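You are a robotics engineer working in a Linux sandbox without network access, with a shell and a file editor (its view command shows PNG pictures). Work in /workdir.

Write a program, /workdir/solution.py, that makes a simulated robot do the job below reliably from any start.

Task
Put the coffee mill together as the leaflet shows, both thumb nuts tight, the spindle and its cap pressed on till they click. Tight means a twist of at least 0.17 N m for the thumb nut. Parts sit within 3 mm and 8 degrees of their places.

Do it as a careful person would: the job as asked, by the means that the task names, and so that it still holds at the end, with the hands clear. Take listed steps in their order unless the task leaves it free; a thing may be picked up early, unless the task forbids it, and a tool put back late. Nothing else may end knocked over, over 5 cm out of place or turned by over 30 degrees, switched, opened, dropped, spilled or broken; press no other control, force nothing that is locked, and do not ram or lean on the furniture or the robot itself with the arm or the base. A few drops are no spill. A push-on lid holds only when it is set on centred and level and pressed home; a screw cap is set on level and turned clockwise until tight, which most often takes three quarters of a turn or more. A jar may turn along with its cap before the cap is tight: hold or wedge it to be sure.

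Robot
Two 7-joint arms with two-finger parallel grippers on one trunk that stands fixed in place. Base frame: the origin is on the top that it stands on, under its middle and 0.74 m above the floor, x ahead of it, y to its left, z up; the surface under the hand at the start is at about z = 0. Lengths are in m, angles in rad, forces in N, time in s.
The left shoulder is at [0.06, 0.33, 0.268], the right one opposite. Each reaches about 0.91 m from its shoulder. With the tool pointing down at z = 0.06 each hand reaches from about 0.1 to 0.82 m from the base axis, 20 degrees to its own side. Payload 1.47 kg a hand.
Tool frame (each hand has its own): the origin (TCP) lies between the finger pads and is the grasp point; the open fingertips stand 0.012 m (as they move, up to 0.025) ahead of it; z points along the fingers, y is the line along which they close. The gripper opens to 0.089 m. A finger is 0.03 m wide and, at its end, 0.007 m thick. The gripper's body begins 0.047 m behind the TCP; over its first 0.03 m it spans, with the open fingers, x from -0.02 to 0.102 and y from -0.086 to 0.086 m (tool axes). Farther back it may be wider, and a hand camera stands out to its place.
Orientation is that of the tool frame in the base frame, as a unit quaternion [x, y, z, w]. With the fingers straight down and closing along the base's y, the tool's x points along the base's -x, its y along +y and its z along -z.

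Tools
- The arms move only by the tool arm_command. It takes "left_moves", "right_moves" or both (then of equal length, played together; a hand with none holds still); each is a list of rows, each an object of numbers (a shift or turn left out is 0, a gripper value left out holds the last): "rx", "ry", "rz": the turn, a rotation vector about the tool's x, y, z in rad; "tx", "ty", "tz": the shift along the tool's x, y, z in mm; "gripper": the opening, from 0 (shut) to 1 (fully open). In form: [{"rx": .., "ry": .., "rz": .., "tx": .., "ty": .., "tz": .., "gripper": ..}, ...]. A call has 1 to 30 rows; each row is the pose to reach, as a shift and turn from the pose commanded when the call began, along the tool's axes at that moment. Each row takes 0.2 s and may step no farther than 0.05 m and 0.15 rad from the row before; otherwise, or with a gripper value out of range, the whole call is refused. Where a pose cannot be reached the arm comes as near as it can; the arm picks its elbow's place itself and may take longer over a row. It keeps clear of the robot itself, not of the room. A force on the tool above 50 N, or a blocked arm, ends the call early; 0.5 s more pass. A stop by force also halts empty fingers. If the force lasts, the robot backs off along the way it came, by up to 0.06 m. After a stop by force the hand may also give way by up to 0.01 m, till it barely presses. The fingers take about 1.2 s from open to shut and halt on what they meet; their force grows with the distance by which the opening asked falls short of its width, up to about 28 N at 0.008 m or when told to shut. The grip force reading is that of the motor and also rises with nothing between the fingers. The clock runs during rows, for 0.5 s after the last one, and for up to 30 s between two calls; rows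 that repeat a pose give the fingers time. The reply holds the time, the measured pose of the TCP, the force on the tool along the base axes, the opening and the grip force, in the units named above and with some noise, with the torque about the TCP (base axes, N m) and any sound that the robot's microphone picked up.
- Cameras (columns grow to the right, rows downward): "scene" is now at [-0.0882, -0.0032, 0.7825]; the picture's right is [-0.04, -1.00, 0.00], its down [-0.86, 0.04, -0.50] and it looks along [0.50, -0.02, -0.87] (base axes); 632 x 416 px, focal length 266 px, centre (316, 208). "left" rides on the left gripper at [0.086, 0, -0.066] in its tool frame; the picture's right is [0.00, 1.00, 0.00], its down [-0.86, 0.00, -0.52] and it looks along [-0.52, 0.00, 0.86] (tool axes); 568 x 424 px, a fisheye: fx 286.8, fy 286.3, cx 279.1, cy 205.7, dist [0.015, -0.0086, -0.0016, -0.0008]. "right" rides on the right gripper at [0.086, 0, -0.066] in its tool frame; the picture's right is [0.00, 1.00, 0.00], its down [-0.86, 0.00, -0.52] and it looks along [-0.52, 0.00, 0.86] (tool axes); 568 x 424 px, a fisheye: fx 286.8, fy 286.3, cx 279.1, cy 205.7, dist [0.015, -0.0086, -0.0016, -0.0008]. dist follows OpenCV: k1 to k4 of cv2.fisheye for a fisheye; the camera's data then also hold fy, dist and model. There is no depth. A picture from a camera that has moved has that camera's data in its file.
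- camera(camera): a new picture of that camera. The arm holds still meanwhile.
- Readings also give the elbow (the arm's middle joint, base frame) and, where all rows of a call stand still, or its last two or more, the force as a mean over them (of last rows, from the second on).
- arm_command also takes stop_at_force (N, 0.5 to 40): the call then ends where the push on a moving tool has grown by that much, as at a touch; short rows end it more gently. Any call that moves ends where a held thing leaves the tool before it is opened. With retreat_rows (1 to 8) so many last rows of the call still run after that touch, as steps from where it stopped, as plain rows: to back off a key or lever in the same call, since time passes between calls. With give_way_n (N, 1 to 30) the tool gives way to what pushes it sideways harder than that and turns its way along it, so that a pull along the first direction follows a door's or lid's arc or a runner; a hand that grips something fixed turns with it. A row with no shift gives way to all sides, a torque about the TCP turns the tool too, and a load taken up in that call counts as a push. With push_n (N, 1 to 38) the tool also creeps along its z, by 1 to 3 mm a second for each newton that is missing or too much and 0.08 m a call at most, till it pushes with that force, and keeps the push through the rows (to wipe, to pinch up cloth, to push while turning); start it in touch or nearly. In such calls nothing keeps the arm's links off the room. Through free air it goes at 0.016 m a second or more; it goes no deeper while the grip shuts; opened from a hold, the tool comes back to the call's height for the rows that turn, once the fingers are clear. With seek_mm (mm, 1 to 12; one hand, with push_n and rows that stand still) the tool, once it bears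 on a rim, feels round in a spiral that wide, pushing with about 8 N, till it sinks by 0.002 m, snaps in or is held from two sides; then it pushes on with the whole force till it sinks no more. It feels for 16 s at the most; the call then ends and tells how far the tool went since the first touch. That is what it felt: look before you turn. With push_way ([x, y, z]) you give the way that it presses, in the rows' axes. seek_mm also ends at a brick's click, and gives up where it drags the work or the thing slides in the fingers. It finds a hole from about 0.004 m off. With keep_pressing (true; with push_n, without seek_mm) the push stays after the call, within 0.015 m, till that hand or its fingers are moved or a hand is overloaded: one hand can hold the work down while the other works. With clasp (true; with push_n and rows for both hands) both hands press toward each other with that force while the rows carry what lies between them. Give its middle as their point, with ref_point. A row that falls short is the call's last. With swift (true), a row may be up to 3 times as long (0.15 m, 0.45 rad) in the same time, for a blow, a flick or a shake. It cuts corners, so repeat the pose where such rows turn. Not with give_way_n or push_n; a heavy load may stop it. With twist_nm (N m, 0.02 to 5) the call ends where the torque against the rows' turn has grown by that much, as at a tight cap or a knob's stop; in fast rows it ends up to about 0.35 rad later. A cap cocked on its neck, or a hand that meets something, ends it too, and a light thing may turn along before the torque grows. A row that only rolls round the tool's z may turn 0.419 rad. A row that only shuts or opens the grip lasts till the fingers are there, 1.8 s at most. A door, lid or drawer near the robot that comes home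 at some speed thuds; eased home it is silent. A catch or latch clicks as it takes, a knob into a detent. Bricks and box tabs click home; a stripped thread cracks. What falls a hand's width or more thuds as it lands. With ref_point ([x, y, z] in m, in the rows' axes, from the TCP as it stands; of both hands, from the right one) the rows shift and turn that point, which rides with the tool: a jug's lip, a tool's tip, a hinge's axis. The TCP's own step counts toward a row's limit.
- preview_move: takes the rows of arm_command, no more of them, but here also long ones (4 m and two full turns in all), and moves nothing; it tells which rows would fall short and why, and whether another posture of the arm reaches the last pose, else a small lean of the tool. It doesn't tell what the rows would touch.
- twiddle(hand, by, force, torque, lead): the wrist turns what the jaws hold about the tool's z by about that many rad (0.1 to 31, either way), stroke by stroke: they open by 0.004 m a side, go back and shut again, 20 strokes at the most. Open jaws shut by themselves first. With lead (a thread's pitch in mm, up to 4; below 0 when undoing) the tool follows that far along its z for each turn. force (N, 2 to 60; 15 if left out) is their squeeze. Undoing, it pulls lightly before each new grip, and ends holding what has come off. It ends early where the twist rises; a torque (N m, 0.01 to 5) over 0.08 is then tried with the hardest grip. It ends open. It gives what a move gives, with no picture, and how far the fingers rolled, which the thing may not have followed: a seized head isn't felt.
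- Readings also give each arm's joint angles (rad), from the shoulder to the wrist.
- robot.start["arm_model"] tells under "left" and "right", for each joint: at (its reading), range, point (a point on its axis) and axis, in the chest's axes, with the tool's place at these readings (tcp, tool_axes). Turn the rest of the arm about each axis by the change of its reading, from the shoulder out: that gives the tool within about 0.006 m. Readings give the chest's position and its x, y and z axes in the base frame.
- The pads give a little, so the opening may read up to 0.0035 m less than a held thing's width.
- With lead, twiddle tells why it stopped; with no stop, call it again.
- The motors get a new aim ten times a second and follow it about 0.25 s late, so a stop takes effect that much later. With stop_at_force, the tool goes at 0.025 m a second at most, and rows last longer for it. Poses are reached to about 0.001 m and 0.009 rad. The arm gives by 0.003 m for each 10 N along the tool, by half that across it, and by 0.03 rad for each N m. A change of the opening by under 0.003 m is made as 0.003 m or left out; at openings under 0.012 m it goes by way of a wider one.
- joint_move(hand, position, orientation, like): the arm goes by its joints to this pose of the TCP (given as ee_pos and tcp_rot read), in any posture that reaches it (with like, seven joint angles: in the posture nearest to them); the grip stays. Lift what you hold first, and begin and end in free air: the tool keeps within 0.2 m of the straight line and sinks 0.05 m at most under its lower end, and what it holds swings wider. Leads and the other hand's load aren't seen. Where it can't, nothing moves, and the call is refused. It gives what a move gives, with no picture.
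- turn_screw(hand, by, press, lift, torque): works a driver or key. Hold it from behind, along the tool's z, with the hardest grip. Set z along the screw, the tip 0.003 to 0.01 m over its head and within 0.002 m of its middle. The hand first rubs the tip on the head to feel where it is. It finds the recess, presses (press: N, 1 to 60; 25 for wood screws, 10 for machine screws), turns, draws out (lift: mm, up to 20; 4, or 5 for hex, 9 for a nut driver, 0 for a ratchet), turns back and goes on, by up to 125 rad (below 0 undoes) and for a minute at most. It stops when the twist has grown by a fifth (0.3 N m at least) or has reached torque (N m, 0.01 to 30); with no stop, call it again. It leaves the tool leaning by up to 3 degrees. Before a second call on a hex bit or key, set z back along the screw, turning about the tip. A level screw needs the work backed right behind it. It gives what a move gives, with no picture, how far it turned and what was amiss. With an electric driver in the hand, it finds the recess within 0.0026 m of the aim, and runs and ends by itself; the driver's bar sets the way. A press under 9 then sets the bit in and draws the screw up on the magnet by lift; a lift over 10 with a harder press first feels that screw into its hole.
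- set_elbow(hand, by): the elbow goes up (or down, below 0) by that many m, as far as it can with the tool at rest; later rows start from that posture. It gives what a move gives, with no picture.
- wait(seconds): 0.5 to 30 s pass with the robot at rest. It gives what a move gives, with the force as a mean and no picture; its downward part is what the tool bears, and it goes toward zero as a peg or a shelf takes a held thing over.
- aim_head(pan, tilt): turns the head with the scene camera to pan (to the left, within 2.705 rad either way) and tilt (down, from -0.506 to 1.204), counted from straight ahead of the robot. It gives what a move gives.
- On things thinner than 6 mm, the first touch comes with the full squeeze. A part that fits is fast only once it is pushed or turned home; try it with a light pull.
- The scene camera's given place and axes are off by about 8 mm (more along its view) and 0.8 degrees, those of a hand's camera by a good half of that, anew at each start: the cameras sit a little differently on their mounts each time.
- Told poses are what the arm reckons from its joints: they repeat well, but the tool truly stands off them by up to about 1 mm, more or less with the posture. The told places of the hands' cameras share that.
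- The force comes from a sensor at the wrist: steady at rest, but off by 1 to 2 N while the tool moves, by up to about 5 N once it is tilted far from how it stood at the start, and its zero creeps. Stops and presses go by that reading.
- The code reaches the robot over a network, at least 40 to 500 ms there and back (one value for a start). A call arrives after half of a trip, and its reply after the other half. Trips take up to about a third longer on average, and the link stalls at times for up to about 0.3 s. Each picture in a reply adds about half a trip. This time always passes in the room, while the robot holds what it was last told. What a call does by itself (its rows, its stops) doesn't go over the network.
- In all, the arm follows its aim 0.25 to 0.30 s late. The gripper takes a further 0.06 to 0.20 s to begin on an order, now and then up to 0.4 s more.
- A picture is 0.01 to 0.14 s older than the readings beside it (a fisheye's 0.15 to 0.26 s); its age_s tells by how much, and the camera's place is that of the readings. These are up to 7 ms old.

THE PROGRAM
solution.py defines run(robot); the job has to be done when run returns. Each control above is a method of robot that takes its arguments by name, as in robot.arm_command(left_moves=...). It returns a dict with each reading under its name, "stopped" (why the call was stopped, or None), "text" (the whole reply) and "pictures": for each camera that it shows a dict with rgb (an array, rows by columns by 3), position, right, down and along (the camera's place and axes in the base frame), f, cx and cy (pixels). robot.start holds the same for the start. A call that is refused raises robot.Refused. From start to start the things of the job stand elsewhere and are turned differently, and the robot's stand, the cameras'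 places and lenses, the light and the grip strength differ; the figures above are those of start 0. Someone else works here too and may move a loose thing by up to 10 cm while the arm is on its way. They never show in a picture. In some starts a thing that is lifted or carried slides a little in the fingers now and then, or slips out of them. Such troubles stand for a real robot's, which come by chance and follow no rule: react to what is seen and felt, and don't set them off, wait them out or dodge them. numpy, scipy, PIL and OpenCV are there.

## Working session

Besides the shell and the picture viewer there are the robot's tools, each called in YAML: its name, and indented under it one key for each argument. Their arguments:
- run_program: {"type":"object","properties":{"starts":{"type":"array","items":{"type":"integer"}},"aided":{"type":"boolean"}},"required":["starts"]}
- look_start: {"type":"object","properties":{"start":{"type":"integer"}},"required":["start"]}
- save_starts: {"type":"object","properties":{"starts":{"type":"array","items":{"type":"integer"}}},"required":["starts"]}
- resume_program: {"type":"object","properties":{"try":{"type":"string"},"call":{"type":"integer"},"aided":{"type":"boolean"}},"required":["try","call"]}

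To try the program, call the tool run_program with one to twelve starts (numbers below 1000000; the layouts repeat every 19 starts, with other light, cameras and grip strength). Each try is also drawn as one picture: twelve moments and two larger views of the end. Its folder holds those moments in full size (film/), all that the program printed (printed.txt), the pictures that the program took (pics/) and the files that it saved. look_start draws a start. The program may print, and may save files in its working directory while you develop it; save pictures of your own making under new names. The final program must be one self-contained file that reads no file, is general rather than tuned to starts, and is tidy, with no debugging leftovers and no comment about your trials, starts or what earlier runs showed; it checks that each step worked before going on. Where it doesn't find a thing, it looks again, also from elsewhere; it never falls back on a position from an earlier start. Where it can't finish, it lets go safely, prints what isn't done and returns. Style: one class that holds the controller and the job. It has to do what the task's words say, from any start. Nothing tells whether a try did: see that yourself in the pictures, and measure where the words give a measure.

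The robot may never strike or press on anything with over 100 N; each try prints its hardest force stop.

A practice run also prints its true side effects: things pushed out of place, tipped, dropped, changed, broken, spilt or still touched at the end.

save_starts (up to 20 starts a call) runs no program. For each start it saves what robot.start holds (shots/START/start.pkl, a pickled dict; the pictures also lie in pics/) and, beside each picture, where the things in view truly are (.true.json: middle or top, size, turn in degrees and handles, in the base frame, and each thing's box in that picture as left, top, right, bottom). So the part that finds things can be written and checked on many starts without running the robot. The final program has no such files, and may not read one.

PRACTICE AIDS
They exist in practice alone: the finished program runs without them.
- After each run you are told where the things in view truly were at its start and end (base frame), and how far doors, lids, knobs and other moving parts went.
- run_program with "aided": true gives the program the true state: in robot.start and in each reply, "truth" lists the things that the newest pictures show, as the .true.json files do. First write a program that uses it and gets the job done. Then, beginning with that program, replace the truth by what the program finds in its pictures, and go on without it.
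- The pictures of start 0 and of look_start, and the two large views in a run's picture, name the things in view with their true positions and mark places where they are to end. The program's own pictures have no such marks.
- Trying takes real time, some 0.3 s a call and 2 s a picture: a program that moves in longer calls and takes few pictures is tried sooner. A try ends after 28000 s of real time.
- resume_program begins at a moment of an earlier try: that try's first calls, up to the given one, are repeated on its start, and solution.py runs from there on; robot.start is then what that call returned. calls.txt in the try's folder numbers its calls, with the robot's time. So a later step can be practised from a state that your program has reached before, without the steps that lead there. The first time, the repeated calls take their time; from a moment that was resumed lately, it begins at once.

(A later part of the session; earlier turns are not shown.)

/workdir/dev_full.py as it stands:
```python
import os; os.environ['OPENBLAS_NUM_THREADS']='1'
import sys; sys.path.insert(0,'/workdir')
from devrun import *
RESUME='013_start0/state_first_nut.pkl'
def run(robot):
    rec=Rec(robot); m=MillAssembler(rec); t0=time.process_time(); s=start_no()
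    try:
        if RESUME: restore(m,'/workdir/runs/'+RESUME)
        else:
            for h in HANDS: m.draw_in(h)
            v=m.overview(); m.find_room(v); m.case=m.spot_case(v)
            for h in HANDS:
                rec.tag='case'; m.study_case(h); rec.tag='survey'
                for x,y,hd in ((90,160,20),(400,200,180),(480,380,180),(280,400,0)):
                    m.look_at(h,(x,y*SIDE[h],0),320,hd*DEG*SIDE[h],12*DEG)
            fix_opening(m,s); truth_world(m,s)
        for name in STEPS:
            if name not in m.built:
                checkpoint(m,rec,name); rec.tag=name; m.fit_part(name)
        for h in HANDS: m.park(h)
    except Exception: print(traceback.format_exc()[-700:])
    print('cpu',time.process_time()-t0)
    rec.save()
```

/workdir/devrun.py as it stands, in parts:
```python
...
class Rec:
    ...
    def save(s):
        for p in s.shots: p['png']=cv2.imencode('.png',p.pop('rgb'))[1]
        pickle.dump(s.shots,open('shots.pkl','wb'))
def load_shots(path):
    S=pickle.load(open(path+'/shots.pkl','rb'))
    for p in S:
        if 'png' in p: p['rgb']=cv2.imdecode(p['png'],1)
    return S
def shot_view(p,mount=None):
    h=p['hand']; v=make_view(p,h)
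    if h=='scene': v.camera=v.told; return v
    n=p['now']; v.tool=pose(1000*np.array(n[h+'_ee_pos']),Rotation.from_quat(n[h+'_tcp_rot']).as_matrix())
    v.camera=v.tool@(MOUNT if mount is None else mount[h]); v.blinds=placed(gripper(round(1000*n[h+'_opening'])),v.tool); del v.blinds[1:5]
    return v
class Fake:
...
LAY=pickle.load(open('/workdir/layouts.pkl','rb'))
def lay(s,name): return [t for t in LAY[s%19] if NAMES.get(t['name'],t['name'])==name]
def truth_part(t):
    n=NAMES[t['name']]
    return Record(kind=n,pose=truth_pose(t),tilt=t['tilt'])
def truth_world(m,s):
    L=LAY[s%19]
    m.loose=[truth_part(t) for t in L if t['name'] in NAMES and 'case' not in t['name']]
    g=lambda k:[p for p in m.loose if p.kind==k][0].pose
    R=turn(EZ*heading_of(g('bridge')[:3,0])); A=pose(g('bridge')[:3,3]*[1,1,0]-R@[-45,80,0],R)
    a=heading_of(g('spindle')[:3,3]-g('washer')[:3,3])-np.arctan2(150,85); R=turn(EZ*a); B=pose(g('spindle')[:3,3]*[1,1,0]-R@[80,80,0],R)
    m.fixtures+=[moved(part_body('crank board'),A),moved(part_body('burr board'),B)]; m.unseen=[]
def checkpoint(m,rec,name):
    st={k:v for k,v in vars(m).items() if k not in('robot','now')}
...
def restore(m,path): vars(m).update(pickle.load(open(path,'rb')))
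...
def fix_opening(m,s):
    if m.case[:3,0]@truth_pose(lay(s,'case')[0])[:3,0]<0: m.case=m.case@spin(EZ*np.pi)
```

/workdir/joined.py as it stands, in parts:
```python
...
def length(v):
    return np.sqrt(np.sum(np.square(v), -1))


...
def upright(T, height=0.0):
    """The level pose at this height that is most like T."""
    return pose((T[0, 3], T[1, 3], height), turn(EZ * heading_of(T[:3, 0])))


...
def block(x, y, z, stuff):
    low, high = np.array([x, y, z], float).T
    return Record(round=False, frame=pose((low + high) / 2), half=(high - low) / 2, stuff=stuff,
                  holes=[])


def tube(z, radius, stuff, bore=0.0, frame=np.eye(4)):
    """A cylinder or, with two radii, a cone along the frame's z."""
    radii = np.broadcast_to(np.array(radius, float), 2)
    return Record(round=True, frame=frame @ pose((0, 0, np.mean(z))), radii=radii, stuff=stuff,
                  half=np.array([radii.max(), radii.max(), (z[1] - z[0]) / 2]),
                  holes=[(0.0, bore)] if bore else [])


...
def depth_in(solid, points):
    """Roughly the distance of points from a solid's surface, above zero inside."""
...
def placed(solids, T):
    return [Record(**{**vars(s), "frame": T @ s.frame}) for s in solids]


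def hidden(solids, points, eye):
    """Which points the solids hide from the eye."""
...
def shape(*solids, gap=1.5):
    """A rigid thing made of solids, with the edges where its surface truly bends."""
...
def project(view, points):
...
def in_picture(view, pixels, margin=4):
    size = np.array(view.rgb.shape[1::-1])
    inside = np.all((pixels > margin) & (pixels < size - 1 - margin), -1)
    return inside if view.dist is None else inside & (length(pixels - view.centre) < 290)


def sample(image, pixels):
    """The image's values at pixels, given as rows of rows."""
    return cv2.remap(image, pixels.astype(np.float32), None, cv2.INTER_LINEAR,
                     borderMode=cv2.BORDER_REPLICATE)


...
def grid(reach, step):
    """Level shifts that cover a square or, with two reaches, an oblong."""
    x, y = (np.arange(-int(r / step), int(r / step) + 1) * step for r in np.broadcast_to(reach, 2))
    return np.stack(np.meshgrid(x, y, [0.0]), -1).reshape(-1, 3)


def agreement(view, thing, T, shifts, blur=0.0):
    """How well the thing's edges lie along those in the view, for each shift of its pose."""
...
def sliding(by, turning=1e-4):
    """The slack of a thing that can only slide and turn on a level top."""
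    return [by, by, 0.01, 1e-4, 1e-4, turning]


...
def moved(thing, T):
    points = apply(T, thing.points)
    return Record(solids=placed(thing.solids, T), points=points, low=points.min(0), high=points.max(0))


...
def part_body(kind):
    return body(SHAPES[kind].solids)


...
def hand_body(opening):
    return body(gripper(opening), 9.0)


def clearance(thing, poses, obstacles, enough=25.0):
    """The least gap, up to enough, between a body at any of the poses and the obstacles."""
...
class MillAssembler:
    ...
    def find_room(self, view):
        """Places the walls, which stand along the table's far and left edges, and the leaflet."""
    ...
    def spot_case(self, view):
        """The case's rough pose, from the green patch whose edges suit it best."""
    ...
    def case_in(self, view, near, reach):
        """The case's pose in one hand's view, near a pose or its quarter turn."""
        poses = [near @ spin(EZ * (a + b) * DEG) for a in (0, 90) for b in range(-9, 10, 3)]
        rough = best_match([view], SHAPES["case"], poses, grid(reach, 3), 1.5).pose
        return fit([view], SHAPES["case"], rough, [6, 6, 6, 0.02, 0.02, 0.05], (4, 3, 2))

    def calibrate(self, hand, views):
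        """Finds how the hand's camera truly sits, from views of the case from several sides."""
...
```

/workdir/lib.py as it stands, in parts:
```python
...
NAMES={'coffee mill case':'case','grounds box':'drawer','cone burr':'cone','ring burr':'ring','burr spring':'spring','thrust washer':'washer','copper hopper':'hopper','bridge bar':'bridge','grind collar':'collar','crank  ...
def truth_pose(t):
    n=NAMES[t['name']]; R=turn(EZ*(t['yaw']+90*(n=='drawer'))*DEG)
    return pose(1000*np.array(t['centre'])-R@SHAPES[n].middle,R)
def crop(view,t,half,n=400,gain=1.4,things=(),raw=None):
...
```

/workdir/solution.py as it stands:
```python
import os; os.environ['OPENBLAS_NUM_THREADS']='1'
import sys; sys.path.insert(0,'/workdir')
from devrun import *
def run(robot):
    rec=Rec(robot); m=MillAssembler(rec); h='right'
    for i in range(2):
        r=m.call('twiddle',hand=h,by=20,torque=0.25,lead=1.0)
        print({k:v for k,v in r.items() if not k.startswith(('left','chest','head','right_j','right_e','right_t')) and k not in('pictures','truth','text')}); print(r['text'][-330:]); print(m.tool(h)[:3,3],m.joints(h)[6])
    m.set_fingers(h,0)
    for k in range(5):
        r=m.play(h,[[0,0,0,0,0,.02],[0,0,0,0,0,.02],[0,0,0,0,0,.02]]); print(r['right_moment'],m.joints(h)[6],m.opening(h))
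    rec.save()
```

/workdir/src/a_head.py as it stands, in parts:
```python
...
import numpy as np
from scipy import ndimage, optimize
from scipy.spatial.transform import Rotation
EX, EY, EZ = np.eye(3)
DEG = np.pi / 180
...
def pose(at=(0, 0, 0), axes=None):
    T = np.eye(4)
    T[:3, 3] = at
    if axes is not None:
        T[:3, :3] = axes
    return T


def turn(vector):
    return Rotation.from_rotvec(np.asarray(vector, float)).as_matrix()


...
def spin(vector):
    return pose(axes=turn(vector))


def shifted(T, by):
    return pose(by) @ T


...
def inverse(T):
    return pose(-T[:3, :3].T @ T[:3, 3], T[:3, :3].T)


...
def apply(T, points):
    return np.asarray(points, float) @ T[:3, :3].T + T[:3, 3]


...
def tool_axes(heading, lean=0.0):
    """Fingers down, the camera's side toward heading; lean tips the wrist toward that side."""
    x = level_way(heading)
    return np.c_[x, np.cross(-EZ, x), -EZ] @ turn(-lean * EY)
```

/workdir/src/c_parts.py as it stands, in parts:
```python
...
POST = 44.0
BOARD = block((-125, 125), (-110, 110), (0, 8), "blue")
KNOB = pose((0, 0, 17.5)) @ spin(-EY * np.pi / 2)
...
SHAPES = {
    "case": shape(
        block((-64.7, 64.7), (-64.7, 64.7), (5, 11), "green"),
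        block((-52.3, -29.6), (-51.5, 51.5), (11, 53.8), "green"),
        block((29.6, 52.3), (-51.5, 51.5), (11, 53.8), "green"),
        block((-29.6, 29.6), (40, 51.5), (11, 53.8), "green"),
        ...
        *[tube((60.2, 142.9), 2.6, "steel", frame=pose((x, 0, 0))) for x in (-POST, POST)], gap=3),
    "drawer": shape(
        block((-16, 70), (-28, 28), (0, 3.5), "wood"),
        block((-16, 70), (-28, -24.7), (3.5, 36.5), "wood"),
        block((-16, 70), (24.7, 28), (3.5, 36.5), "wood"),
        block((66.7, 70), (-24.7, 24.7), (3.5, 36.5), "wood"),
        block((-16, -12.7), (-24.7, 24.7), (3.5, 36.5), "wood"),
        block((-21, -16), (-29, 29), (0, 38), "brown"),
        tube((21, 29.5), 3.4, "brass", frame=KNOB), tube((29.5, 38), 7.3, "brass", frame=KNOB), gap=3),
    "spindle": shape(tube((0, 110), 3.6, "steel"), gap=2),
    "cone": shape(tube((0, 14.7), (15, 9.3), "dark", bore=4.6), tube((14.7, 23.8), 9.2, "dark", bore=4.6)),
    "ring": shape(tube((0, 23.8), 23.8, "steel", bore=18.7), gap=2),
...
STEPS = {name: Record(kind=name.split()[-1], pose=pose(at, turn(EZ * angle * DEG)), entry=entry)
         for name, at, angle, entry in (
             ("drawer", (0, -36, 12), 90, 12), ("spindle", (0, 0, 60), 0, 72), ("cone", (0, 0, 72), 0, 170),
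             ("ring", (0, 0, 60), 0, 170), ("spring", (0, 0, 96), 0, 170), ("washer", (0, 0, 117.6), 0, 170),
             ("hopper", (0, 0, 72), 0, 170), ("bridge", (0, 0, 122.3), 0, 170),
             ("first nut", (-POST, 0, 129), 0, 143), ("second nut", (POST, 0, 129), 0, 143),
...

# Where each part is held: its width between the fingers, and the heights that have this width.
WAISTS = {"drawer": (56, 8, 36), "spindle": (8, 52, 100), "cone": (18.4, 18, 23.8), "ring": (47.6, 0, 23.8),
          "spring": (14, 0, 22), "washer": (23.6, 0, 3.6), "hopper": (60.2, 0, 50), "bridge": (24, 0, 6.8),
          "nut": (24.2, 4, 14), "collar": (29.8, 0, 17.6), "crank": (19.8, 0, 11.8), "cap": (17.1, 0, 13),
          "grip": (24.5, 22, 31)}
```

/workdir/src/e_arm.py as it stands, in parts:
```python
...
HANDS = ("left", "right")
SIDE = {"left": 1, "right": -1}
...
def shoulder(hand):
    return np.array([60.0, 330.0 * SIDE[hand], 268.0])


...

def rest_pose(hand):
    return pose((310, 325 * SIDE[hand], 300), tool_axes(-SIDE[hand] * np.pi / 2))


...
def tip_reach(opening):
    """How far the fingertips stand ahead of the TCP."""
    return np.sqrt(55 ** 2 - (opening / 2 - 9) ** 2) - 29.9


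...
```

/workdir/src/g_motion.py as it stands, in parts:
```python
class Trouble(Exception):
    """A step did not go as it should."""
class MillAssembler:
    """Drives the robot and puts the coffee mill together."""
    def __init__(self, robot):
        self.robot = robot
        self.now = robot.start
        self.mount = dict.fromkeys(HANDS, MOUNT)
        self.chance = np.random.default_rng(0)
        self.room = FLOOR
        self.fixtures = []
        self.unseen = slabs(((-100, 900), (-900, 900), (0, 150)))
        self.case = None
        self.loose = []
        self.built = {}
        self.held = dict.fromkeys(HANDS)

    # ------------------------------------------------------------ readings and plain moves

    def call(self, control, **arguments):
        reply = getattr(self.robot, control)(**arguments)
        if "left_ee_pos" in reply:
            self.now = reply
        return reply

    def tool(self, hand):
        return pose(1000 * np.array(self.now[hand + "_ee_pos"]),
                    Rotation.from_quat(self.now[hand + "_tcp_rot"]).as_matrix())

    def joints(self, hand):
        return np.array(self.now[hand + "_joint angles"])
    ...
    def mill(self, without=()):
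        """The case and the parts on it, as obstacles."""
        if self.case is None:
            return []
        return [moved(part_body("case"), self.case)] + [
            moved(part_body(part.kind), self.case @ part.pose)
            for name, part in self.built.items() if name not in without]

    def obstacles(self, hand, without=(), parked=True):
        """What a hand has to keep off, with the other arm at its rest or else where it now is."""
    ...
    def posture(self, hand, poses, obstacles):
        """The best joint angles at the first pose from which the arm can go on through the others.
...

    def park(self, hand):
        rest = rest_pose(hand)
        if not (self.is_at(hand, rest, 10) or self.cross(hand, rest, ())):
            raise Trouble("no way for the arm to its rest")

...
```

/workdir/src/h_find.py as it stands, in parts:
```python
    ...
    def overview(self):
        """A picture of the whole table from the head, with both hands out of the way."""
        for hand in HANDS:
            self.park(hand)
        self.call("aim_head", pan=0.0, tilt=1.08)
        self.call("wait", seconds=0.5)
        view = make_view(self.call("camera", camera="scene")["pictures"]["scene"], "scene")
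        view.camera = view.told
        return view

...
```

resume_program:
  try: "015_start0"
  call: 247
  aided: true

```text
start 0: the program ran to its end; ended at 680 s after 8 calls; force stops 0; side effects: mill bridge is still touched; mill nut is still touched; picture: runs/016_start0/film.png
truly, at the start (base frame, m): coffee mill case middle [0.284, -0.033, 0.072], turned -100.0 degrees; grounds box middle [0.286, 0.11, 0.027], turned -116.0 degrees; cone burr middle [0.441, 0.22, 0.02], turned 150.0 degrees; ring burr middle [0.452, 0.311, 0.02], turned 108.0 degrees; burr spring middle [0.394, 0.229, 0.019], turned -29.0 degrees; thrust washer middle [0.31, 0.2, 0.018], turned -90.0 degrees; copper hopper middle [0.18, 0.239, 0.025], turned -135.0 degrees; bridge bar middle [0.46, -0.25, 0.02], turned -90.0 degrees; grind collar middle [0.461, -0.463, 0.009], turned 127.0 degrees; crank arm middle [0.47, -0.373, 0.021], turned 89.0 degrees; crank grip middle [0.224, -0.293, 0.018], turned 90.0 degrees; mill spindle middle [0.46, 0.115, 0.063], turned -90.0 degrees; thumb nut middle [0.632, -0.347, 0.007], turned 39.0 degrees; thumb nut middle [0.35, -0.366, 0.015], turned 177.0 degrees; spindle cap middle [0.358, -0.281, 0.016], turned -89.0 degrees; blue crank board middle [0.38, -0.295, 0.01], turned -90.0 degrees
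truly, at the end (base frame, m): coffee mill case middle [0.284, -0.033, 0.072], turned -100.0 degrees; grounds box middle [0.264, -0.03, 0.031], turned -100.0 degrees; cone burr middle [0.285, -0.033, 0.084], turned -116.0 degrees; ring burr middle [0.284, -0.034, 0.072], turned 111.0 degrees; copper hopper middle [0.285, -0.034, 0.097], turned -175.0 degrees; bridge bar middle [0.285, -0.033, 0.13], turned 80.0 degrees; grind collar middle [0.461, -0.463, 0.009], turned 127.0 degrees; crank arm middle [0.47, -0.373, 0.021], turned 89.0 degrees; crank grip middle [0.224, -0.293, 0.018], turned 90.0 degrees; mill spindle middle [0.284, -0.033, 0.115], turned 97.0 degrees; thumb nut middle [0.292, 0.01, 0.135], turned 157.0 degrees; spindle cap middle [0.358, -0.281, 0.016], turned -89.0 degrees; blue burr board middle [0.38, 0.195, 0.017], turned -90.0 degrees; coffee mill leaflet middle [0.6, -0.05, 0.133], turned -90.0 degrees; blue crank board middle [0.38, -0.295, 0.01], turned -90.0 degrees
{'stopped': 'the twist at the wrist rose to the torque asked for', 'time_s': 644.5, 'right_ft_force': [-0.1, 0.1, 0.5], 'right_mean force': [-0.21, 0.21, 0.51], 'right_moment': [0.0, -0.01, 0.02], 'right_opening': 0.036, 'right_gripper_force': 0.0, 'fingers rolled': 8.535, 'strokes': 6}
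right_joint angles: [0.37, -0.099, 0.599, 2.349, 0.065, 0.894, 2.154]
right_elbow: [0.0621, -0.297, 0.5642]
chest position: [0.0, -0.0, 0.2682]
chest axes: [[1.0, 0.0, 0.0], [0.0, 1.0, 0.0], [0.0, 0.0, 1.0]]
head pan, tilt: [0.0, 1.079]
fingers rolled: 8.535
strokes: 6
stopped: the twist at the wrist rose to the torque asked for
[292.   11.1 156.3] 2.154
{'stopped': 'the twist at the wrist rose to the torque asked for', 'time_s': 671.5, 'right_ft_force': [-0.1, 0.1, 0.4], 'right_mean force': [-0.19, 0.05, 0.48], 'right_moment': [-0.01, 0.0, 0.02], 'right_opening': 0.038, 'right_gripper_force': 0.2, 'fingers rolled': 1.449, 'strokes': 3}
ight_joint angles: [0.485, -0.093, 0.483, 2.351, 0.054, 0.892, -0.01]
right_elbow: [0.0661, -0.299, 0.5641]
chest position: [0.0, -0.0, 0.2682]
chest axes: [[1.0, 0.0, 0.0], [0.0, 1.0, 0.0], [0.0, 0.0, 1.0]]
head pan, tilt: [0.0, 1.079]
fingers rolled: 1.449
strokes: 3
stopped: the twist at the wrist rose to the torque asked for
[291.8  11.  155.3] -0.01
[-0.01, 0.02, 0.15] 0.007 23.5
[-0.01, 0.0, 0.13] 0.023 23.5
[0.02, 0.0, 0.12] 0.042 23.5
[0.04, 0.02, 0.12] 0.065 23.5
[-0.02, 0.06, 0.19] 0.082 23.5
```

```bash
cd /workdir; cp dev_full.py solution.py
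cat > t_cov.py <<'E'
from devrun import *
run='013_start0'; S=load_shots('runs/'+run); st=pickle.load(open('runs/'+run+'/state_drawer.pkl','rb'))
V=[shot_view(p,st['mount']) for p in S if p['tag'] in('case','survey')]
P=grid((400,600),20)+[300,0,10]; D=[]
rob=[s for b in FRAME for s in b.solids]+[s for s in st['fixtures'][0].solids]+placed(SHAPES['case'].solids,st['case'])
for v in V:
    e=v.camera[:3,3]; ok=in_picture(v,project(v,P),15)&~hidden(v.blinds+rob,P,e); d=length(P-e); D.append(np.where(ok,d*np.sqrt(d/e[2]),9999))
D=np.sort(D,0)
for k in (0,1):
    M=D[k].reshape(61,41)[::-1]
    print('\n'.join(''.join(str(int(x//100)) if x<999 else '#' for x in r) for r in M.T[::-2])); print()
ims=[cv2.resize(v.rgb.astype(np.uint8),(398,297),interpolation=cv2.INTER_AREA) for v,p in zip(V,[p for p in S if p['tag'] in('case','survey')]) if p['tag']=='survey']
save('v/a.png',ims,4)
E
python t_cov.py
```

```text
55444446666644445555555#####################54444#####4444555
44444445555444444445555#####################44444446#44444444
44444333533333444444444#####################44433333333344444
44333333333333333444444#####################33333333333333344
33333333333333333343333#####################33333333333333333
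3333333333333333333333333233333333333333333333333333333333333
3333333333333333333333333222222333333333333332222222222233333
3333333333333333333333333322222222222222223332222222222233333
3333333333333333333333333222222222222222333332222222222233333
66433333333333333333333332222######22222223333322222223333333
44433333333333333333333332222#######2222233333333333333333334
44433333333333333333333322222######22223333333333333333333444
44443333333333333333322222222222###22223333333333333333444444
44444333333333333333333222222222222222222233333333444444445#5
544444433333333333333333322222222222222222333333334444445556#
55544444444######333333332222222222222233333######4444455566#
555554###55######333333333333333332233333333######555556666##
6555######4######33333333333#####33333333333######666666666##
#66######55#####333333333334#####333333333333#####7777777777#
#########6########444444444444#444444444444664###777777888888
#########6########444444444444544444444444677778#888888888999

################655555#######################################
####666####555555555555#######################55566##########
66655555655555554444455######################5555555666######
55555554444444444444445######################44455555999#####
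55554444444444444444444#####################4444445888999####
5544444443333333333445543344333333333444333333444777888996633
4444443333333333333343333322223333333343333333333322223333333
4444433333333333333344333332222222222222223333333222223333333
6665333333333333333344433332222222222222333333333332233333333
##633333333333333333343332222######22223333333333333333333666
66655533333333333333333332222#######3333333333333333333355666
66655554333333333333333332222######222233333333333333455556##
#6655554444433333333333332222222###22223333333333333444555###
##65555444433333333333332222222222222223333333344444444555###
#665555444433333333444333333322222222223333344444444444555###
#6655555555######444433333333333332222233344######55555555###
#################444444433333333333333344455######55#########
#################45554443333#####33333335555#################
################775555544444#####333333355566################
##################6666656544####44444444466687###############
##################7666667775##55444444446688###8#############
```

View /workdir/v/a.png

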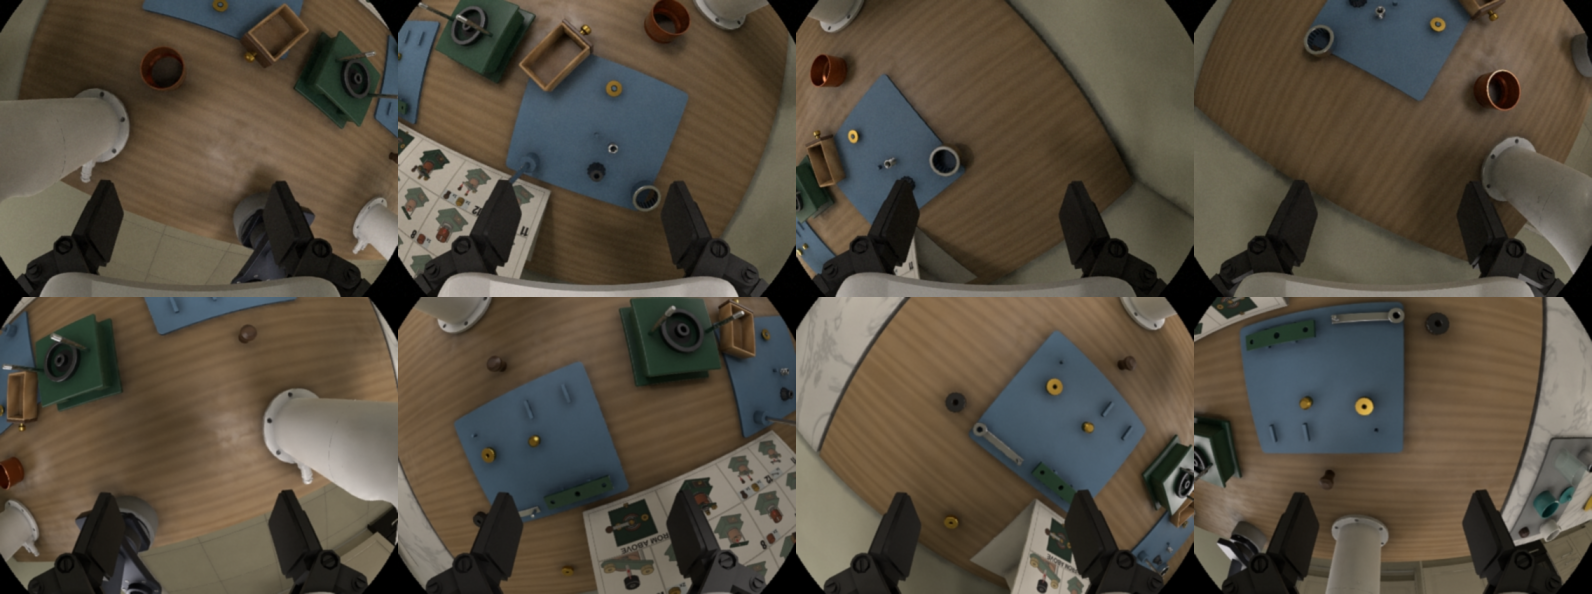

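```bash
cd /workdir; python - <<'E'
from devrun import *
print(LAY[0][0])
for k in SHAPES:
    ts=[t for s in range(19) for t in lay(s,k) if t['tilt']<1]
    if ts: print(k,np.median([t['size'] for t in ts],0)*1000,sorted(set(round(t['centre'][2]*1000,1) for t in ts)),'model',np.ptp(SHAPES[k].hull,axis=0),SHAPES[k].middle)
for s in range(19):
    print(s,[(NAMES[t['name']],round(t['tilt']),round(t['centre'][2]*1000)) for t in LAY[s] if t['name'] in NAMES and t['tilt']>2])
E
```

```text
{'name': 'coffee mill case', 'centre': [0.284, -0.033, 0.072], 'size': [0.13, 0.13, 0.143], 'yaw': -100.0, 'tilt': 0, 'foot_top_z': [0.0, 0.143], 'box': [298, 201, 343, 247]}
case [130. 130. 143.] [72.0] model [129.4 129.4 137.9] [ 0.    0.   73.95]
drawer [ 58. 109.  38.] [19.0, 27.0] model [108.  58.  38.] [16.  0. 19.]
spindle [  8.   8. 110.] [63.0] model [  7.2   7.2 110. ] [ 0.  0. 55.]
cone [30. 29. 24.] [12.0, 20.0] model [30.   29.96 23.8 ] [ 0.  -0.  11.9]
ring [48. 48. 24.] [12.0, 20.0] model [47.6  47.56 23.8 ] [ 0.   0.  11.9]
spring [15. 14. 22.] [19.0] model [13.8 13.8 22. ] [ 0.  0. 11.]
washer [24. 23.  4.] [18.0] model [23.58 23.59  3.6 ] [0.01 0.   1.8 ]
hopper [60. 60. 50.] [25.0, 33.0] model [60.17 60.19 50.  ] [ 0.01  0.   25.  ]
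bridge [112.  24.   7.] [20.0] model [112.6  24.    6.8] [0.  0.  3.4]
nut [25. 24. 14.] [7.0, 15.0] model [24.2  24.15 14.  ] [0. 0. 7.]
collar [30. 29. 18.] [9.0, 17.0] model [29.8  29.76 17.6 ] [ 0.  -0.   8.8]
crank [93. 19. 25.] [13.0, 21.0] model [92.45 19.77 25.  ] [36.38  0.   12.5 ]
cap [17. 17. 17.] [16.0] model [17.07 17.08 16.8 ] [0.02 0.   8.4 ]
grip [25. 25. 35.] [18.0, 26.0] model [24.48 24.49 35.  ] [ 0.01  0.   17.5 ]
0 []
1 [('hopper', 9, 30), ('crank', 7, 18), ('grip', 180, 18)]
2 [('crank', 7, 26)]
3 [('cone', 26, 17)]
4 []
5 [('drawer', 11, 26), ('hopper', 12, 31)]
6 [('drawer', 5, 23), ('nut', 51, 11)]
7 [('drawer', 7, 26), ('crank', 11, 17), ('nut', 43, 10)]
8 [('hopper', 11, 30), ('collar', 25, 14)]
9 [('drawer', 6, 23), ('cone', 28, 17)]
10 [('drawer', 6, 24), ('collar', 26, 14), ('crank', 9, 19)]
11 [('hopper', 11, 30)]
12 []
13 [('hopper', 9, 29)]
14 [('drawer', 10, 24), ('ring', 15, 18)]
15 [('hopper', 11, 30), ('collar', 23, 14), ('crank', 8, 18)]
16 []
17 [('drawer', 12, 26), ('ring', 19, 19), ('crank', 6, 17), ('grip', 82, 12)]
18 []
```

```bash
cd /workdir; python - <<'E'
p='src/c_parts.py'; s=open(p).read()
a=s.index('    "drawer": shape('); b=s.index('    "cone": shape(')
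s=s[:a]+'''    "drawer": shape(
        block((-19, 67), (-28, 28), (0, 3.5), "wood"),
        block((-19, 67), (-28, -24.7), (3.5, 36.5), "wood"),
        block((-19, 67), (24.7, 28), (3.5, 36.5), "wood"),
        block((63.7, 67), (-24.7, 24.7), (3.5, 36.5), "wood"),
        block((-19, -15.7), (-24.7, 24.7), (3.5, 36.5), "wood"),
        block((-24, -19), (-29, 29), (0, 38), "brown"),
        tube((24, 32.5), 3.4, "brass", frame=KNOB), tube((32.5, 41.5), 7.3, "brass", frame=KNOB), gap=3),
    "spindle": shape(tube((0, 109.5), 3.8, "steel"), gap=2),
'''+s[b:]
a=s.index('             ("drawer", (0, -36, 12)'); b=s.index('# Where each part is held')
s=s[:a]+'''             ("drawer", (0, -33, 12), 90, 12), ("spindle", (0, 0, 60), 0, 72), ("cone", (0, 0, 72), 0, 170),
             ("ring", (0, 0, 60.3), 0, 170), ("spring", (0, 0, 96), 0, 170), ("washer", (0, 0, 117.6), 0, 170),
             ("hopper", (0, 0, 72), 0, 170), ("bridge", (0, 0, 122.3), 0, 170),
             ("first nut", (-POST, 0, 135.2), 0, 143), ("second nut", (POST, 0, 135.2), 0, 143),
             ("collar", (0, 0, 129.4), 0, 170), ("crank", (0, 0, 147.3), 0, 170), ("cap", (0, 0, 160.3), 0, 170),
             ("grip", (76, 0, 152.8), 0, 172.3))}
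GRIP_SEAT = inverse(STEPS["crank"].pose) @ STEPS["grip"].pose

# The posts' thread: its pitch, the turns from its start down to the bridge, and the twist to tighten to.
PITCH, THREAD_TURNS, TIGHT = 1.0, 6.0, 0.25

'''+s[b:]
s=s.replace('"drawer": (56, 8, 36)','"drawer": (56.3, 8, 36)')
open(p,'w').write(s)

p='src/e_arm.py'; s=open(p).read()
s=s.replace('''def rest_pose(hand):
    return pose((310, 325 * SIDE[hand], 300), tool_axes(-SIDE[hand] * np.pi / 2))''','''def rest_pose(hand, height=460):
    return pose((310, 325 * SIDE[hand], height), tool_axes(-SIDE[hand] * np.pi / 2))''')
open(p,'w').write(s)

p='src/g_motion.py'; s=open(p).read()
s=s.replace('''    def park(self, hand):
        rest = rest_pose(hand)
''','''    def park(self, hand, height=460):
        rest = rest_pose(hand, height)
''')
s=s.replace('''        if "left_ee_pos" in reply:
            self.now = reply
        return reply
''','''        if "left_ee_pos" in reply:
            self.now = reply
            self.snapped |= "snap" in str(reply.get("heard")) or "click" in str(reply.get("heard"))
            for hand, part in self.held.items():
                if part and (self.opening(hand) < WAISTS[part.kind][0] - 5 or "left the" in str(reply["stopped"])):
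                    self.held[hand] = None
                    raise Trouble("the " + part.kind + " slipped out of the fingers")
        return reply
''')
s=s.replace('''        self.held = dict.fromkeys(HANDS)
''','''        self.held = dict.fromkeys(HANDS)
        self.boards = []
        self.snapped = False
''')
open(p,'w').write(s)
p='src/h_find.py'; s=open(p).read()
s=s.replace("            self.park(hand)\n        self.call(\"aim_head\"","            self.park(hand, 300)\n        self.call(\"aim_head\"")
open(p,'w').write(s)
E
cat > src/f_zgrips.py <<'E'
# ---------------------------------------------------------------- ways to hold a part

LEANS = (0, 9, 14, -14, 19, 25, -25, 35, -35, 45, -45)


def turnings(kind):
    """The turns about a part's own z that leave it as it is."""
    step = 15 if SHAPES[kind].round else 180 if kind == "bridge" else 360
    return [spin(EZ * a * DEG) for a in range(0, 360, step)]


@lru_cache(None)
def grips(kind, from_below=False):
    """Tool poses in a part's frame that close across its waist, the best ones first."""
    width, low, high = WAISTS[kind]
    tip, span = tip_reach(width), high - low
    waist = np.outer(np.linspace(low, high, 49), EZ)
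    flip = pose((low + high) * EZ, turn(np.pi * EY)) if from_below else np.eye(4)
    heights = [low - 3, low - 1.5, *(high - d for d in (48, 36, 27, 20, 15, 12, 9, 7, 5.5) if d < span), low]
    sides = (0, np.pi) if len(turnings(kind)) == 1 else (0,)
    found = []
    for side, lean, height, aside in itertools.product(sides, LEANS, heights, (0, 10, -10)):
        G = flip @ pose(height * EZ, tool_axes(side, lean * DEG)) @ pose((aside * np.sign(lean), 0, -tip))
        x, _, z = apply(inverse(G), waist).T
        overlap = span * np.mean((np.abs(x) < 14) & (z < tip + 0.01) & (z > tip - 36))
        if (overlap >= min(5.0, 0.9 * span) and (lean or not aside) and (span < 12 or height >= low)
                and clearance(hand_body(round(width + 2)), [G], [part_body(kind)], 1) > 0.2):
            firmness = min(overlap + max(0, low - height), 30)
            cost = 0.25 * bool(lean) + abs(lean) / 25 + 0.015 * abs(aside) + 5 / firmness
            found.append(Record(pose=G, side=side, lean=lean, aside=aside, height=height, cost=cost))
    return sorted(found, key=lambda g: g.cost)
E
cat > src/k_handle.py <<'E'
    # ------------------------------------------------------------ planning a grip

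    def site(self, hand, kind, T, way_in, spare, turns=None, without=()):
        """A place where a hand is to close on a part or let it go.

        way_in lists the shifts through which the hand comes, spare the openings beyond the waist
        that it may have, and turns the changes of the part's pose that do as well.
        """
        return Record(hand=hand, kind=kind, pose=T, way_in=way_in, spare=spare, turns=turns or turnings(kind),
                      reach={}, obstacles=self.obstacles(hand, without))

    def upright_site(self, hand, kind, T, rise, spare=(9, 5), **options):
        way_in = [h * EZ for h in np.linspace(rise, 0, int(rise / 14) + 2)]
        return self.site(hand, kind, T, way_in, spare, **options)

    def place_site(self, hand, name, without=()):
        step = STEPS[name]
        if name != "drawer":
            rise = step.entry - step.pose[2, 3] + 18
            return self.upright_site(hand, step.kind, self.seat(name), rise, without=without)
        way_in = [self.case[:3, :3] @ by for by in ((0, -55, 60), (0, -55, 30), (0, -55, 0), (0, -28, 0), (0, 0, 0))]
        return self.site(hand, name, self.drawer_at(HALF_OUT), way_in, (9,), without=without)

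    def seat(self, name):
        """The pose in which a part is to sit."""
        return self.case @ (self.built["crank"].pose @ GRIP_SEAT if name == "grip" else STEPS[name].pose)

    def drawer_at(self, out, up=0.0):
        return self.case @ shifted(STEPS["drawer"].pose, (0, -out, up))

    def stance(self, site, grip):
        """The best way to stand at a site with this grip, or None."""
        goals = [site.pose @ turned @ grip.pose for turned in site.turns]
        if (grip.side, grip.lean) not in site.reach:
            plans = [T[2, 2] < -0.5 and self.posture(
                site.hand, [shifted(T, by) for by in (site.way_in[0] + 70 * EZ, site.way_in[0], 0 * EZ)],
                site.obstacles) for T in goals]
            site.reach[grip.side, grip.lean] = sorted((plan.cost, k) for k, plan in enumerate(plans) if plan)
        best = None
        for awkward, k in site.reach[grip.side, grip.lean]:
            if best and best.cost < awkward + 0.12:
                break
            poses = [shifted(goals[k], by) for by in site.way_in]
            for extra in site.spare:
                opening = round(WAISTS[site.kind][0] + extra)
                if clearance(hand_body(opening), poses[-1:], site.obstacles, 1) < 0.4:
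                    continue
                gap = clearance(hand_body(opening), poses, site.obstacles[1:], 8)
                cost = awkward + 0.8 / (max(gap, 0) + 0.6) + 0.04 * (site.spare[0] - extra)
                if gap >= 0.4 and (best is None or cost < best.cost):
                    above = [shifted(poses[0], h * EZ) for h in (40, 80, 130)]
                    if clearance(hand_body(opening), above, site.obstacles, 10) >= 10:
                        best = Record(cost=cost, turn=site.turns[k], opening=opening, goal=goals[k], first=poses[0])
                if gap > 3:
                    break
        return best

    def plan(self, part, target, choices=None, without=()):
        """The hand and grip with which a part is best taken from where it lies to a site, or None."""
        best = None
        for rank, hand in enumerate(sorted(HANDS, key=lambda h: length(shoulder(h) - part.pose[:3, 3]))):
            extra = 0.4 * rank + 2.0 * self.setbacks[hand]
            source = self.upright_site(hand, part.kind, part.pose, 55, (14, 9, 6), without=without)
            site = target(hand)
            for grip in choices or grips(part.kind):
                if best and best.cost < grip.cost + extra + 0.3:
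                    break
                pick = self.stance(source, grip)
                place = pick and self.stance(site, grip)
                if place and (best is None or grip.cost + extra + pick.cost + place.cost < best.cost):
                    best = Record(cost=grip.cost + extra + pick.cost + place.cost, hand=hand, grip=grip,
                                  pick=pick, place=place, site=site)
        return best

    def ground(self, points):
        """The height of the table or board under points."""
        over = [np.all(np.abs(apply(inverse(T), points)[..., :2]) < BOARD.half[:2], -1) for T in self.boards]
        return 2 * BOARD.half[2] * np.any([np.zeros(np.shape(points)[:-1], bool), *over], 0)

    def drawer_path(self):
        """The drawer at places along its way into the case."""
        return [self.drawer_at(out, 0.5) for out in np.linspace(HALF_OUT + 55, 0, 6)]

    def free_spots(self, part):
        """Flat, free places within easy reach where a part could be set down, the best ones first."""
        things = [*self.fixtures, *FRAME, *self.mill(),
                  *[moved(part_body(p.kind), p.pose) for p in self.loose if p is not part]]
        if "drawer" not in self.built:
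            things += [moved(part_body("drawer"), T) for T in self.drawer_path()]
        spots = grid((160, 440), 20) + [340, 0, 0]
        gaps = spatial.cKDTree(np.concatenate([t.points[:, :2] for t in things])).query(spots[:, :2])[0]
        gaps -= length(SHAPES[part.kind].hull[:, :2]).max()
        reach = np.min([length(spots - shoulder(hand) * [1, 1, 0]) for hand in HANDS], 0)
        cost = (length(spots - part.pose[:3, 3]) / 250 + np.abs(reach - 300) / 100 + 40 / np.clip(gaps, 1, 60)
                + np.maximum(0, 190 - length(spots - self.case[:3, 3])) / 50)
        cost[(gaps < 8) | (apply(inverse(self.leaflet), spots)[:, 0] > -50)] = np.inf
        spots[:, 2] = self.ground(spots)
        for _ in range(4):
            spot = spots[np.argmin(cost)]
            if np.isfinite(cost.min()):
                yield spot
            cost[length(spots - spot) < 90] = np.inf

    def rest_site(self, hand, part, spot, lying):
        """A site just over a spot, for the part upright or on its side and turned any way."""
        T = pose(spot + 3 * EZ)
        if lying:
            hull = SHAPES[part.kind].hull
            T = T @ pose((-hull[:, 2].mean(), 0, hull[:, 0].max()), turn(EY * np.pi / 2))
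        turns = [inverse(T) @ pose(spot, turn(EZ * a * DEG)) @ pose(-spot) @ T @ spin(EZ * roll)
                 for a in range(0, 360, 15) for roll in ((0, np.pi) if lying else (0,))]
        return self.upright_site(hand, part.kind, T, 45, (12, 7), turns=turns, without=[part])

    def plan_aside(self, part):
        """A plan to set a part down on a free spot: upright or, if it stands on its head, lying."""
        on_head = part.pose[2, 2] < -0.5
        for spot in self.free_spots(part):
            plan = self.plan(part, lambda hand: self.rest_site(hand, part, spot, on_head), grips(part.kind, on_head))
            if plan:
                return plan
        return None

    def next_move(self, name, part):
        """The part to move next and its plan: to its seat if that can be done, else out of the way."""
        def straight(*without):
            return self.plan(part, lambda hand: self.place_site(hand, name, [part, *without]), without=without)

        others = [p for p in self.loose if p is not part]
        if name == "drawer":
            for other in others:
                if clearance(part_body(name), self.drawer_path(), [moved(part_body(other.kind), other.pose)]) < 5:
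                    return other, self.plan_aside(other), False
        plan = straight()
        if plan:
            return part, plan, True
        for other in sorted(others, key=lambda p: length(p.pose[:3, 3] - self.seat(name)[:3, 3]))[:2]:
            if name == "drawer" and straight(other):
                return other, self.plan_aside(other), False
        for mover in [part, *sorted(others, key=lambda p: length(p.pose[:3, 3] - part.pose[:3, 3]))[:2]]:
            plan = self.plan_aside(mover)
            if plan:
                return mover, plan, False
        return part, None, False
E
sed -i 's/^from scipy import ndimage, optimize/from scipy import ndimage, optimize, spatial/' src/a_head.py
sed -i 's/^GRIP_SEAT = /HALF_OUT = 41.0\nGRIP_SEAT = /' src/c_parts.py
sed -i 's/^        self.boards = \[\]/        self.setbacks = dict.fromkeys(HANDS, 0)\n        self.boards = []/' src/g_motion.py
python - <<'E'
p='/workdir/devrun.py'; s=open(p).read()
s=s.replace("m.unseen=[]\n","m.unseen=[]; m.boards=[A,B]\n")
s=s.replace('''def truth_part(t):
    n=NAMES[t['name']]
    return Record(kind=n,pose=truth_pose(t),tilt=t['tilt'])''','''def truth_part(t):
    n=NAMES[t['name']]
    return Record(kind=n,pose=truth_pose(t),tilt=t['tilt'],views=[])''')
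open(p,'w').write(s)
E
cat t_plan.py; python -c "
import pickle;L=pickle.load(open('/workdir/layouts.pkl','rb'));print([t for t in L[6] if t['tilt']>20],[t for t in L[17] if t['tilt']>20]); print([(s,[t['centre'][:2] for t in L[s] if 'leaflet' in t['name']]) for s in range(19)])"
```

```text
from devrun import *
import sys
S=load_shots('runs/011_start22'); now=S[0]['now']
for run in sys.argv[1:]:
    S=load_shots(run); s=int(run.split('start')[1]); m=MillAssembler(Fake(S[0]['now']))
    m.find_room(shot_view(S[0])); truth_world(m,s); m.case=truth_pose(lay(s,'case')[0])
    for name,st in STEPS.items():
        part=[p for p in m.loose if p.kind==st.kind][0]; t0=time.time()
        if name!='drawer':
            p=m.plan(part,lambda h:m.place_site(h,part.kind,m.case@st.pose,st.entry+18-st.pose[2,3]))
            if p: print(name,p.hand,'lean',p.grip.lean,'h',p.grip.height,'aside',p.grip.aside,'cost',np.array([p.grip.cost,p.pick.cost,p.place.cost]),'place hd',round(p.place.angle/DEG),p.pick.opening,p.place.opening,round(time.time()-t0,1))
            else: print(name,'NONE',round(time.time()-t0,1))
        m.loose=[p for p in m.loose if p is not part]; m.built[name]=st
[{'name': 'thumb nut', 'centre': [0.481, -0.327, 0.011], 'size': [0.025, 0.024, 0.014], 'yaw': -154.0, 'tilt': 51, 'foot_top_z': [-0.007, 0.028], 'box': [465, 186, 472, 195]}] [{'name': 'crank grip', 'centre': [0.26, -0.061, 0.012], 'size': [0.025, 0.025, 0.035], 'yaw': -36.0, 'tilt': 82, 'foot_top_z': [-0.005, 0.029], 'box': [344, 220, 358, 230]}]
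[(0, []), (1, [[0.558, 0.067]]), (2, []), (3, [[0.6, 0.0]]), (4, [[0.562, -0.038]]), (5, [[0.61, -0.093]]), (6, []), (7, [[0.607, 0.053]]), (8, [[0.516, 0.032]]), (9, [[0.511, 0.082]]), (10, [[0.61, 0.074]]), (11, [[0.55, -0.1]]), (12, [[0.514, 0.089]]), (13, []), (14, []), (15, [[0.512, -0.021]]), (16, [[0.554, 0.021]]), (17, []), (18, [])]
```

```bash
cd /workdir; cat > sv.py <<'E'
"""survey data sets: calibrated views per run, cached"""
from devrun import *
import os
def survey(run):
    S=[p for p in load_shots('runs/'+run) if p['tag'] in('','case','survey')]; s=int(run.split('start')[1])
    m=MillAssembler(Fake(S[0]['now'])); c='runs/'+run+'/cal.pkl'
    if os.path.exists(c): restore(m,c)
    else:
        v=shot_view(S[0]); m.find_room(v); m.case=m.spot_case(v)
        for h in HANDS:
            V=[shot_view(p) for p in S if p['hand']==h][:5]
            m.case=upright(m.case_in(V[0],m.case,30).pose); m.calibrate(h,V)
        fix_opening(m,s); pickle.dump({k:getattr(m,k) for k in('mount','case','room','fixtures','table','leaflet')},open(c,'wb'))
    return m,[shot_view(p,m.mount) for p in S if p['hand']!='scene'],shot_view(S[0]),s
RUNS=['010_start39','011_start22','011_start25','012_start0']
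E
cat > t_col.py <<'E'
from sv import *
import collections
A=collections.defaultdict(list)
def feat(c): t=np.log(c+6); return np.stack([t.mean(-1),t[...,0]-t[...,1],t[...,2]-t[...,1]],-1)
for run in RUNS:
    m,V,sc,s=survey(run); truth_world(m,s); W={}
    P=grid((300,450),25)+[300,0,0]; P=P[m.ground(P)==0]
    for h in HANDS:
        w=[]
        for v in V:
            if v.hand==h:
                px=project(v,P); ok=in_picture(v,px,40); w.append(np.median(feat(sample(v.rgb,px[ok][None])[0]),0))
        W[h]=np.median(w,0); print(run,h,W[h],np.std(w,0))
    for p in m.loose+[Record(kind='burr board',pose=m.boards[1],tilt=0)]:
        if p.tilt>1: continue
        vs=[v for v in sorted(V,key=lambda v:length(v.camera[:3,3]-p.pose[:3,3])) if in_picture(v,project(v,p.pose[:3,3]),30) and not hidden(v.blinds,p.pose[None,:3,3],v.camera[:3,3])[0]][:4]
        T=fit(vs,SHAPES[p.kind],p.pose,sliding(1),(3,2)).pose
        for v in vs:
            for so in SHAPES[p.kind].solids:
                q=np.random.uniform(-1,1,(150,3))*so.half; q=apply(so.frame,q); q=apply(T,q[depth_in(so,q)>0.8])
                if len(q): A[p.kind,so.stuff,run].append(feat(sample(v.rgb,project(v,q)[None])[0])-W[v.hand])
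for k in sorted(set(a[:2] for a in A)):
    X=[np.concatenate(A[a]) for a in A if a[:2]==k]; Y=np.concatenate(X)
    print(k,np.median(Y,0),'iqr/1.35',(np.percentile(Y,75,0)-np.percentile(Y,25,0))/1.35,'between',np.std([np.median(x,0) for x in X],0))
E
python t_col.py
```

```text
010_start39 left [ 4.72  0.25 -0.34] [0.08 0.03 0.02]
010_start39 right [ 4.59  0.25 -0.33] [0.1  0.04 0.04]
011_start22 left [ 4.49  0.15 -0.21] [0.13 0.01 0.01]
011_start22 right [ 4.46  0.17 -0.24] [0.07 0.01 0.01]
011_start25 left [ 4.25  0.23 -0.32] [0.09 0.   0.01]
011_start25 right [ 4.2   0.24 -0.33] [0.08 0.01 0.01]
012_start0 left [ 4.31  0.19 -0.27] [0.07 0.01 0.02]
012_start0 right [ 4.42  0.19 -0.28] [0.06 0.01 0.01]
('bridge', 'green') [-0.52 -0.53  0.01] iqr/1.35 [0.08 0.03 0.03] between [0.04 0.01 0.01]
('burr board', 'blue') [-0.06 -0.36  0.38] iqr/1.35 [0.32 0.19 0.26] between [0.06 0.05 0.03]
('cap', 'brass') [-0.16  0.04 -0.56] iqr/1.35 [0.32 0.06 0.19] between [0.05 0.01 0.05]
('collar', 'dark') [-0.74 -0.13  0.18] iqr/1.35 [0.25 0.06 0.07] between [0.08 0.01 0.02]
('cone', 'dark') [-0.73 -0.15  0.2 ] iqr/1.35 [0.4  0.08 0.1 ] between [0.14 0.04 0.05]
('crank', 'steel') [ 0.13 -0.17  0.22] iqr/1.35 [0.33 0.03 0.06] between [0.11 0.01 0.02]
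('drawer', 'brass') [-0.45  0.08 -0.56] iqr/1.35 [0.61 0.07 0.31] between [0.17 0.01 0.12]
('drawer', 'brown') [-0.57  0.1  -0.13] iqr/1.35 [0.65 0.09 0.14] between [0.3  0.04 0.07]
('drawer', 'wood') [-0.39  0.1  -0.17] iqr/1.35 [0.51 0.05 0.09] between [0.21 0.01 0.02]
('grip', 'brown') [-0.49  0.06  0.02] iqr/1.35 [0.33 0.05 0.09] between [0.08 0.02 0.02]
('hopper', 'copper') [-1.03  0.48 -0.38] iqr/1.35 [0.37 0.21 0.21] between [0.07 0.05 0.06]
('nut', 'brass') [-0.15  0.05 -0.59] iqr/1.35 [0.33 0.03 0.15] between [0.06 0.   0.06]
('ring', 'steel') [-0.25 -0.15  0.16] iqr/1.35 [0.49 0.11 0.12] between [0.13 0.08 0.09]
('spindle', 'steel') [-0.32 -0.33  0.36] iqr/1.35 [0.17 0.18 0.14] between [0.08 0.06 0.02]
('spring', 'steel') [ 0.05 -0.2   0.26] iqr/1.35 [0.39 0.04 0.04] between [0.09 0.   0.01]
('washer', 'brass') [ 0.13  0.02 -0.44] iqr/1.35 [0.5  0.08 0.2 ] between [0.21 0.02 0.06]
```

```bash
cd /workdir; cat > t_open.py <<'E'
from sv import *
ims=[]
for run in RUNS:
    m,V,sc,s=survey(run)
    out=[]
    for T in (m.case,m.case@spin(EZ*np.pi)):
        out.append([agreement(v,SHAPES['case'],T,np.zeros((1,3)))[0] for v in V])
    print(run,100*(np.array(out[0])-out[1]),np.sum(np.array(out[0])-out[1]))
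    for i in (1,3,10,12): ims.append(crop(V[i],m.case[:3,3]+40*EZ,80,300,gain=2))
save('v/a.png',ims,4)
E
python t_open.py
```

```text
010_start39 [-0.58 -0.    0.92  0.72  0.9   1.53 -0.    1.89  1.46  2.62  0.    0.09  0.    0.26  1.37  0.14  2.81 -0.  ] 0.141376385578041
011_start22 [-0.22 -0.   -0.53  0.06  2.69 -0.   -0.    0.18  0.42  0.13 -0.    1.11 -0.01  1.91  0.   -0.   -1.42 -0.  ] 0.04319946631014737
011_start25 [-0.65 -0.    1.13 -0.15  0.99  0.79 -0.    1.63  1.44  1.03  0.    0.1  -0.58 -0.49 -0.   -0.    0.25  0.35] 0.05833563146719889
012_start0 [-0.    0.19  0.    4.24 -0.56  0.08  0.    0.29  0.   -0.    0.46  0.    4.44 -0.37  0.69  0.    2.15  3.29] 0.14901100853695803
```

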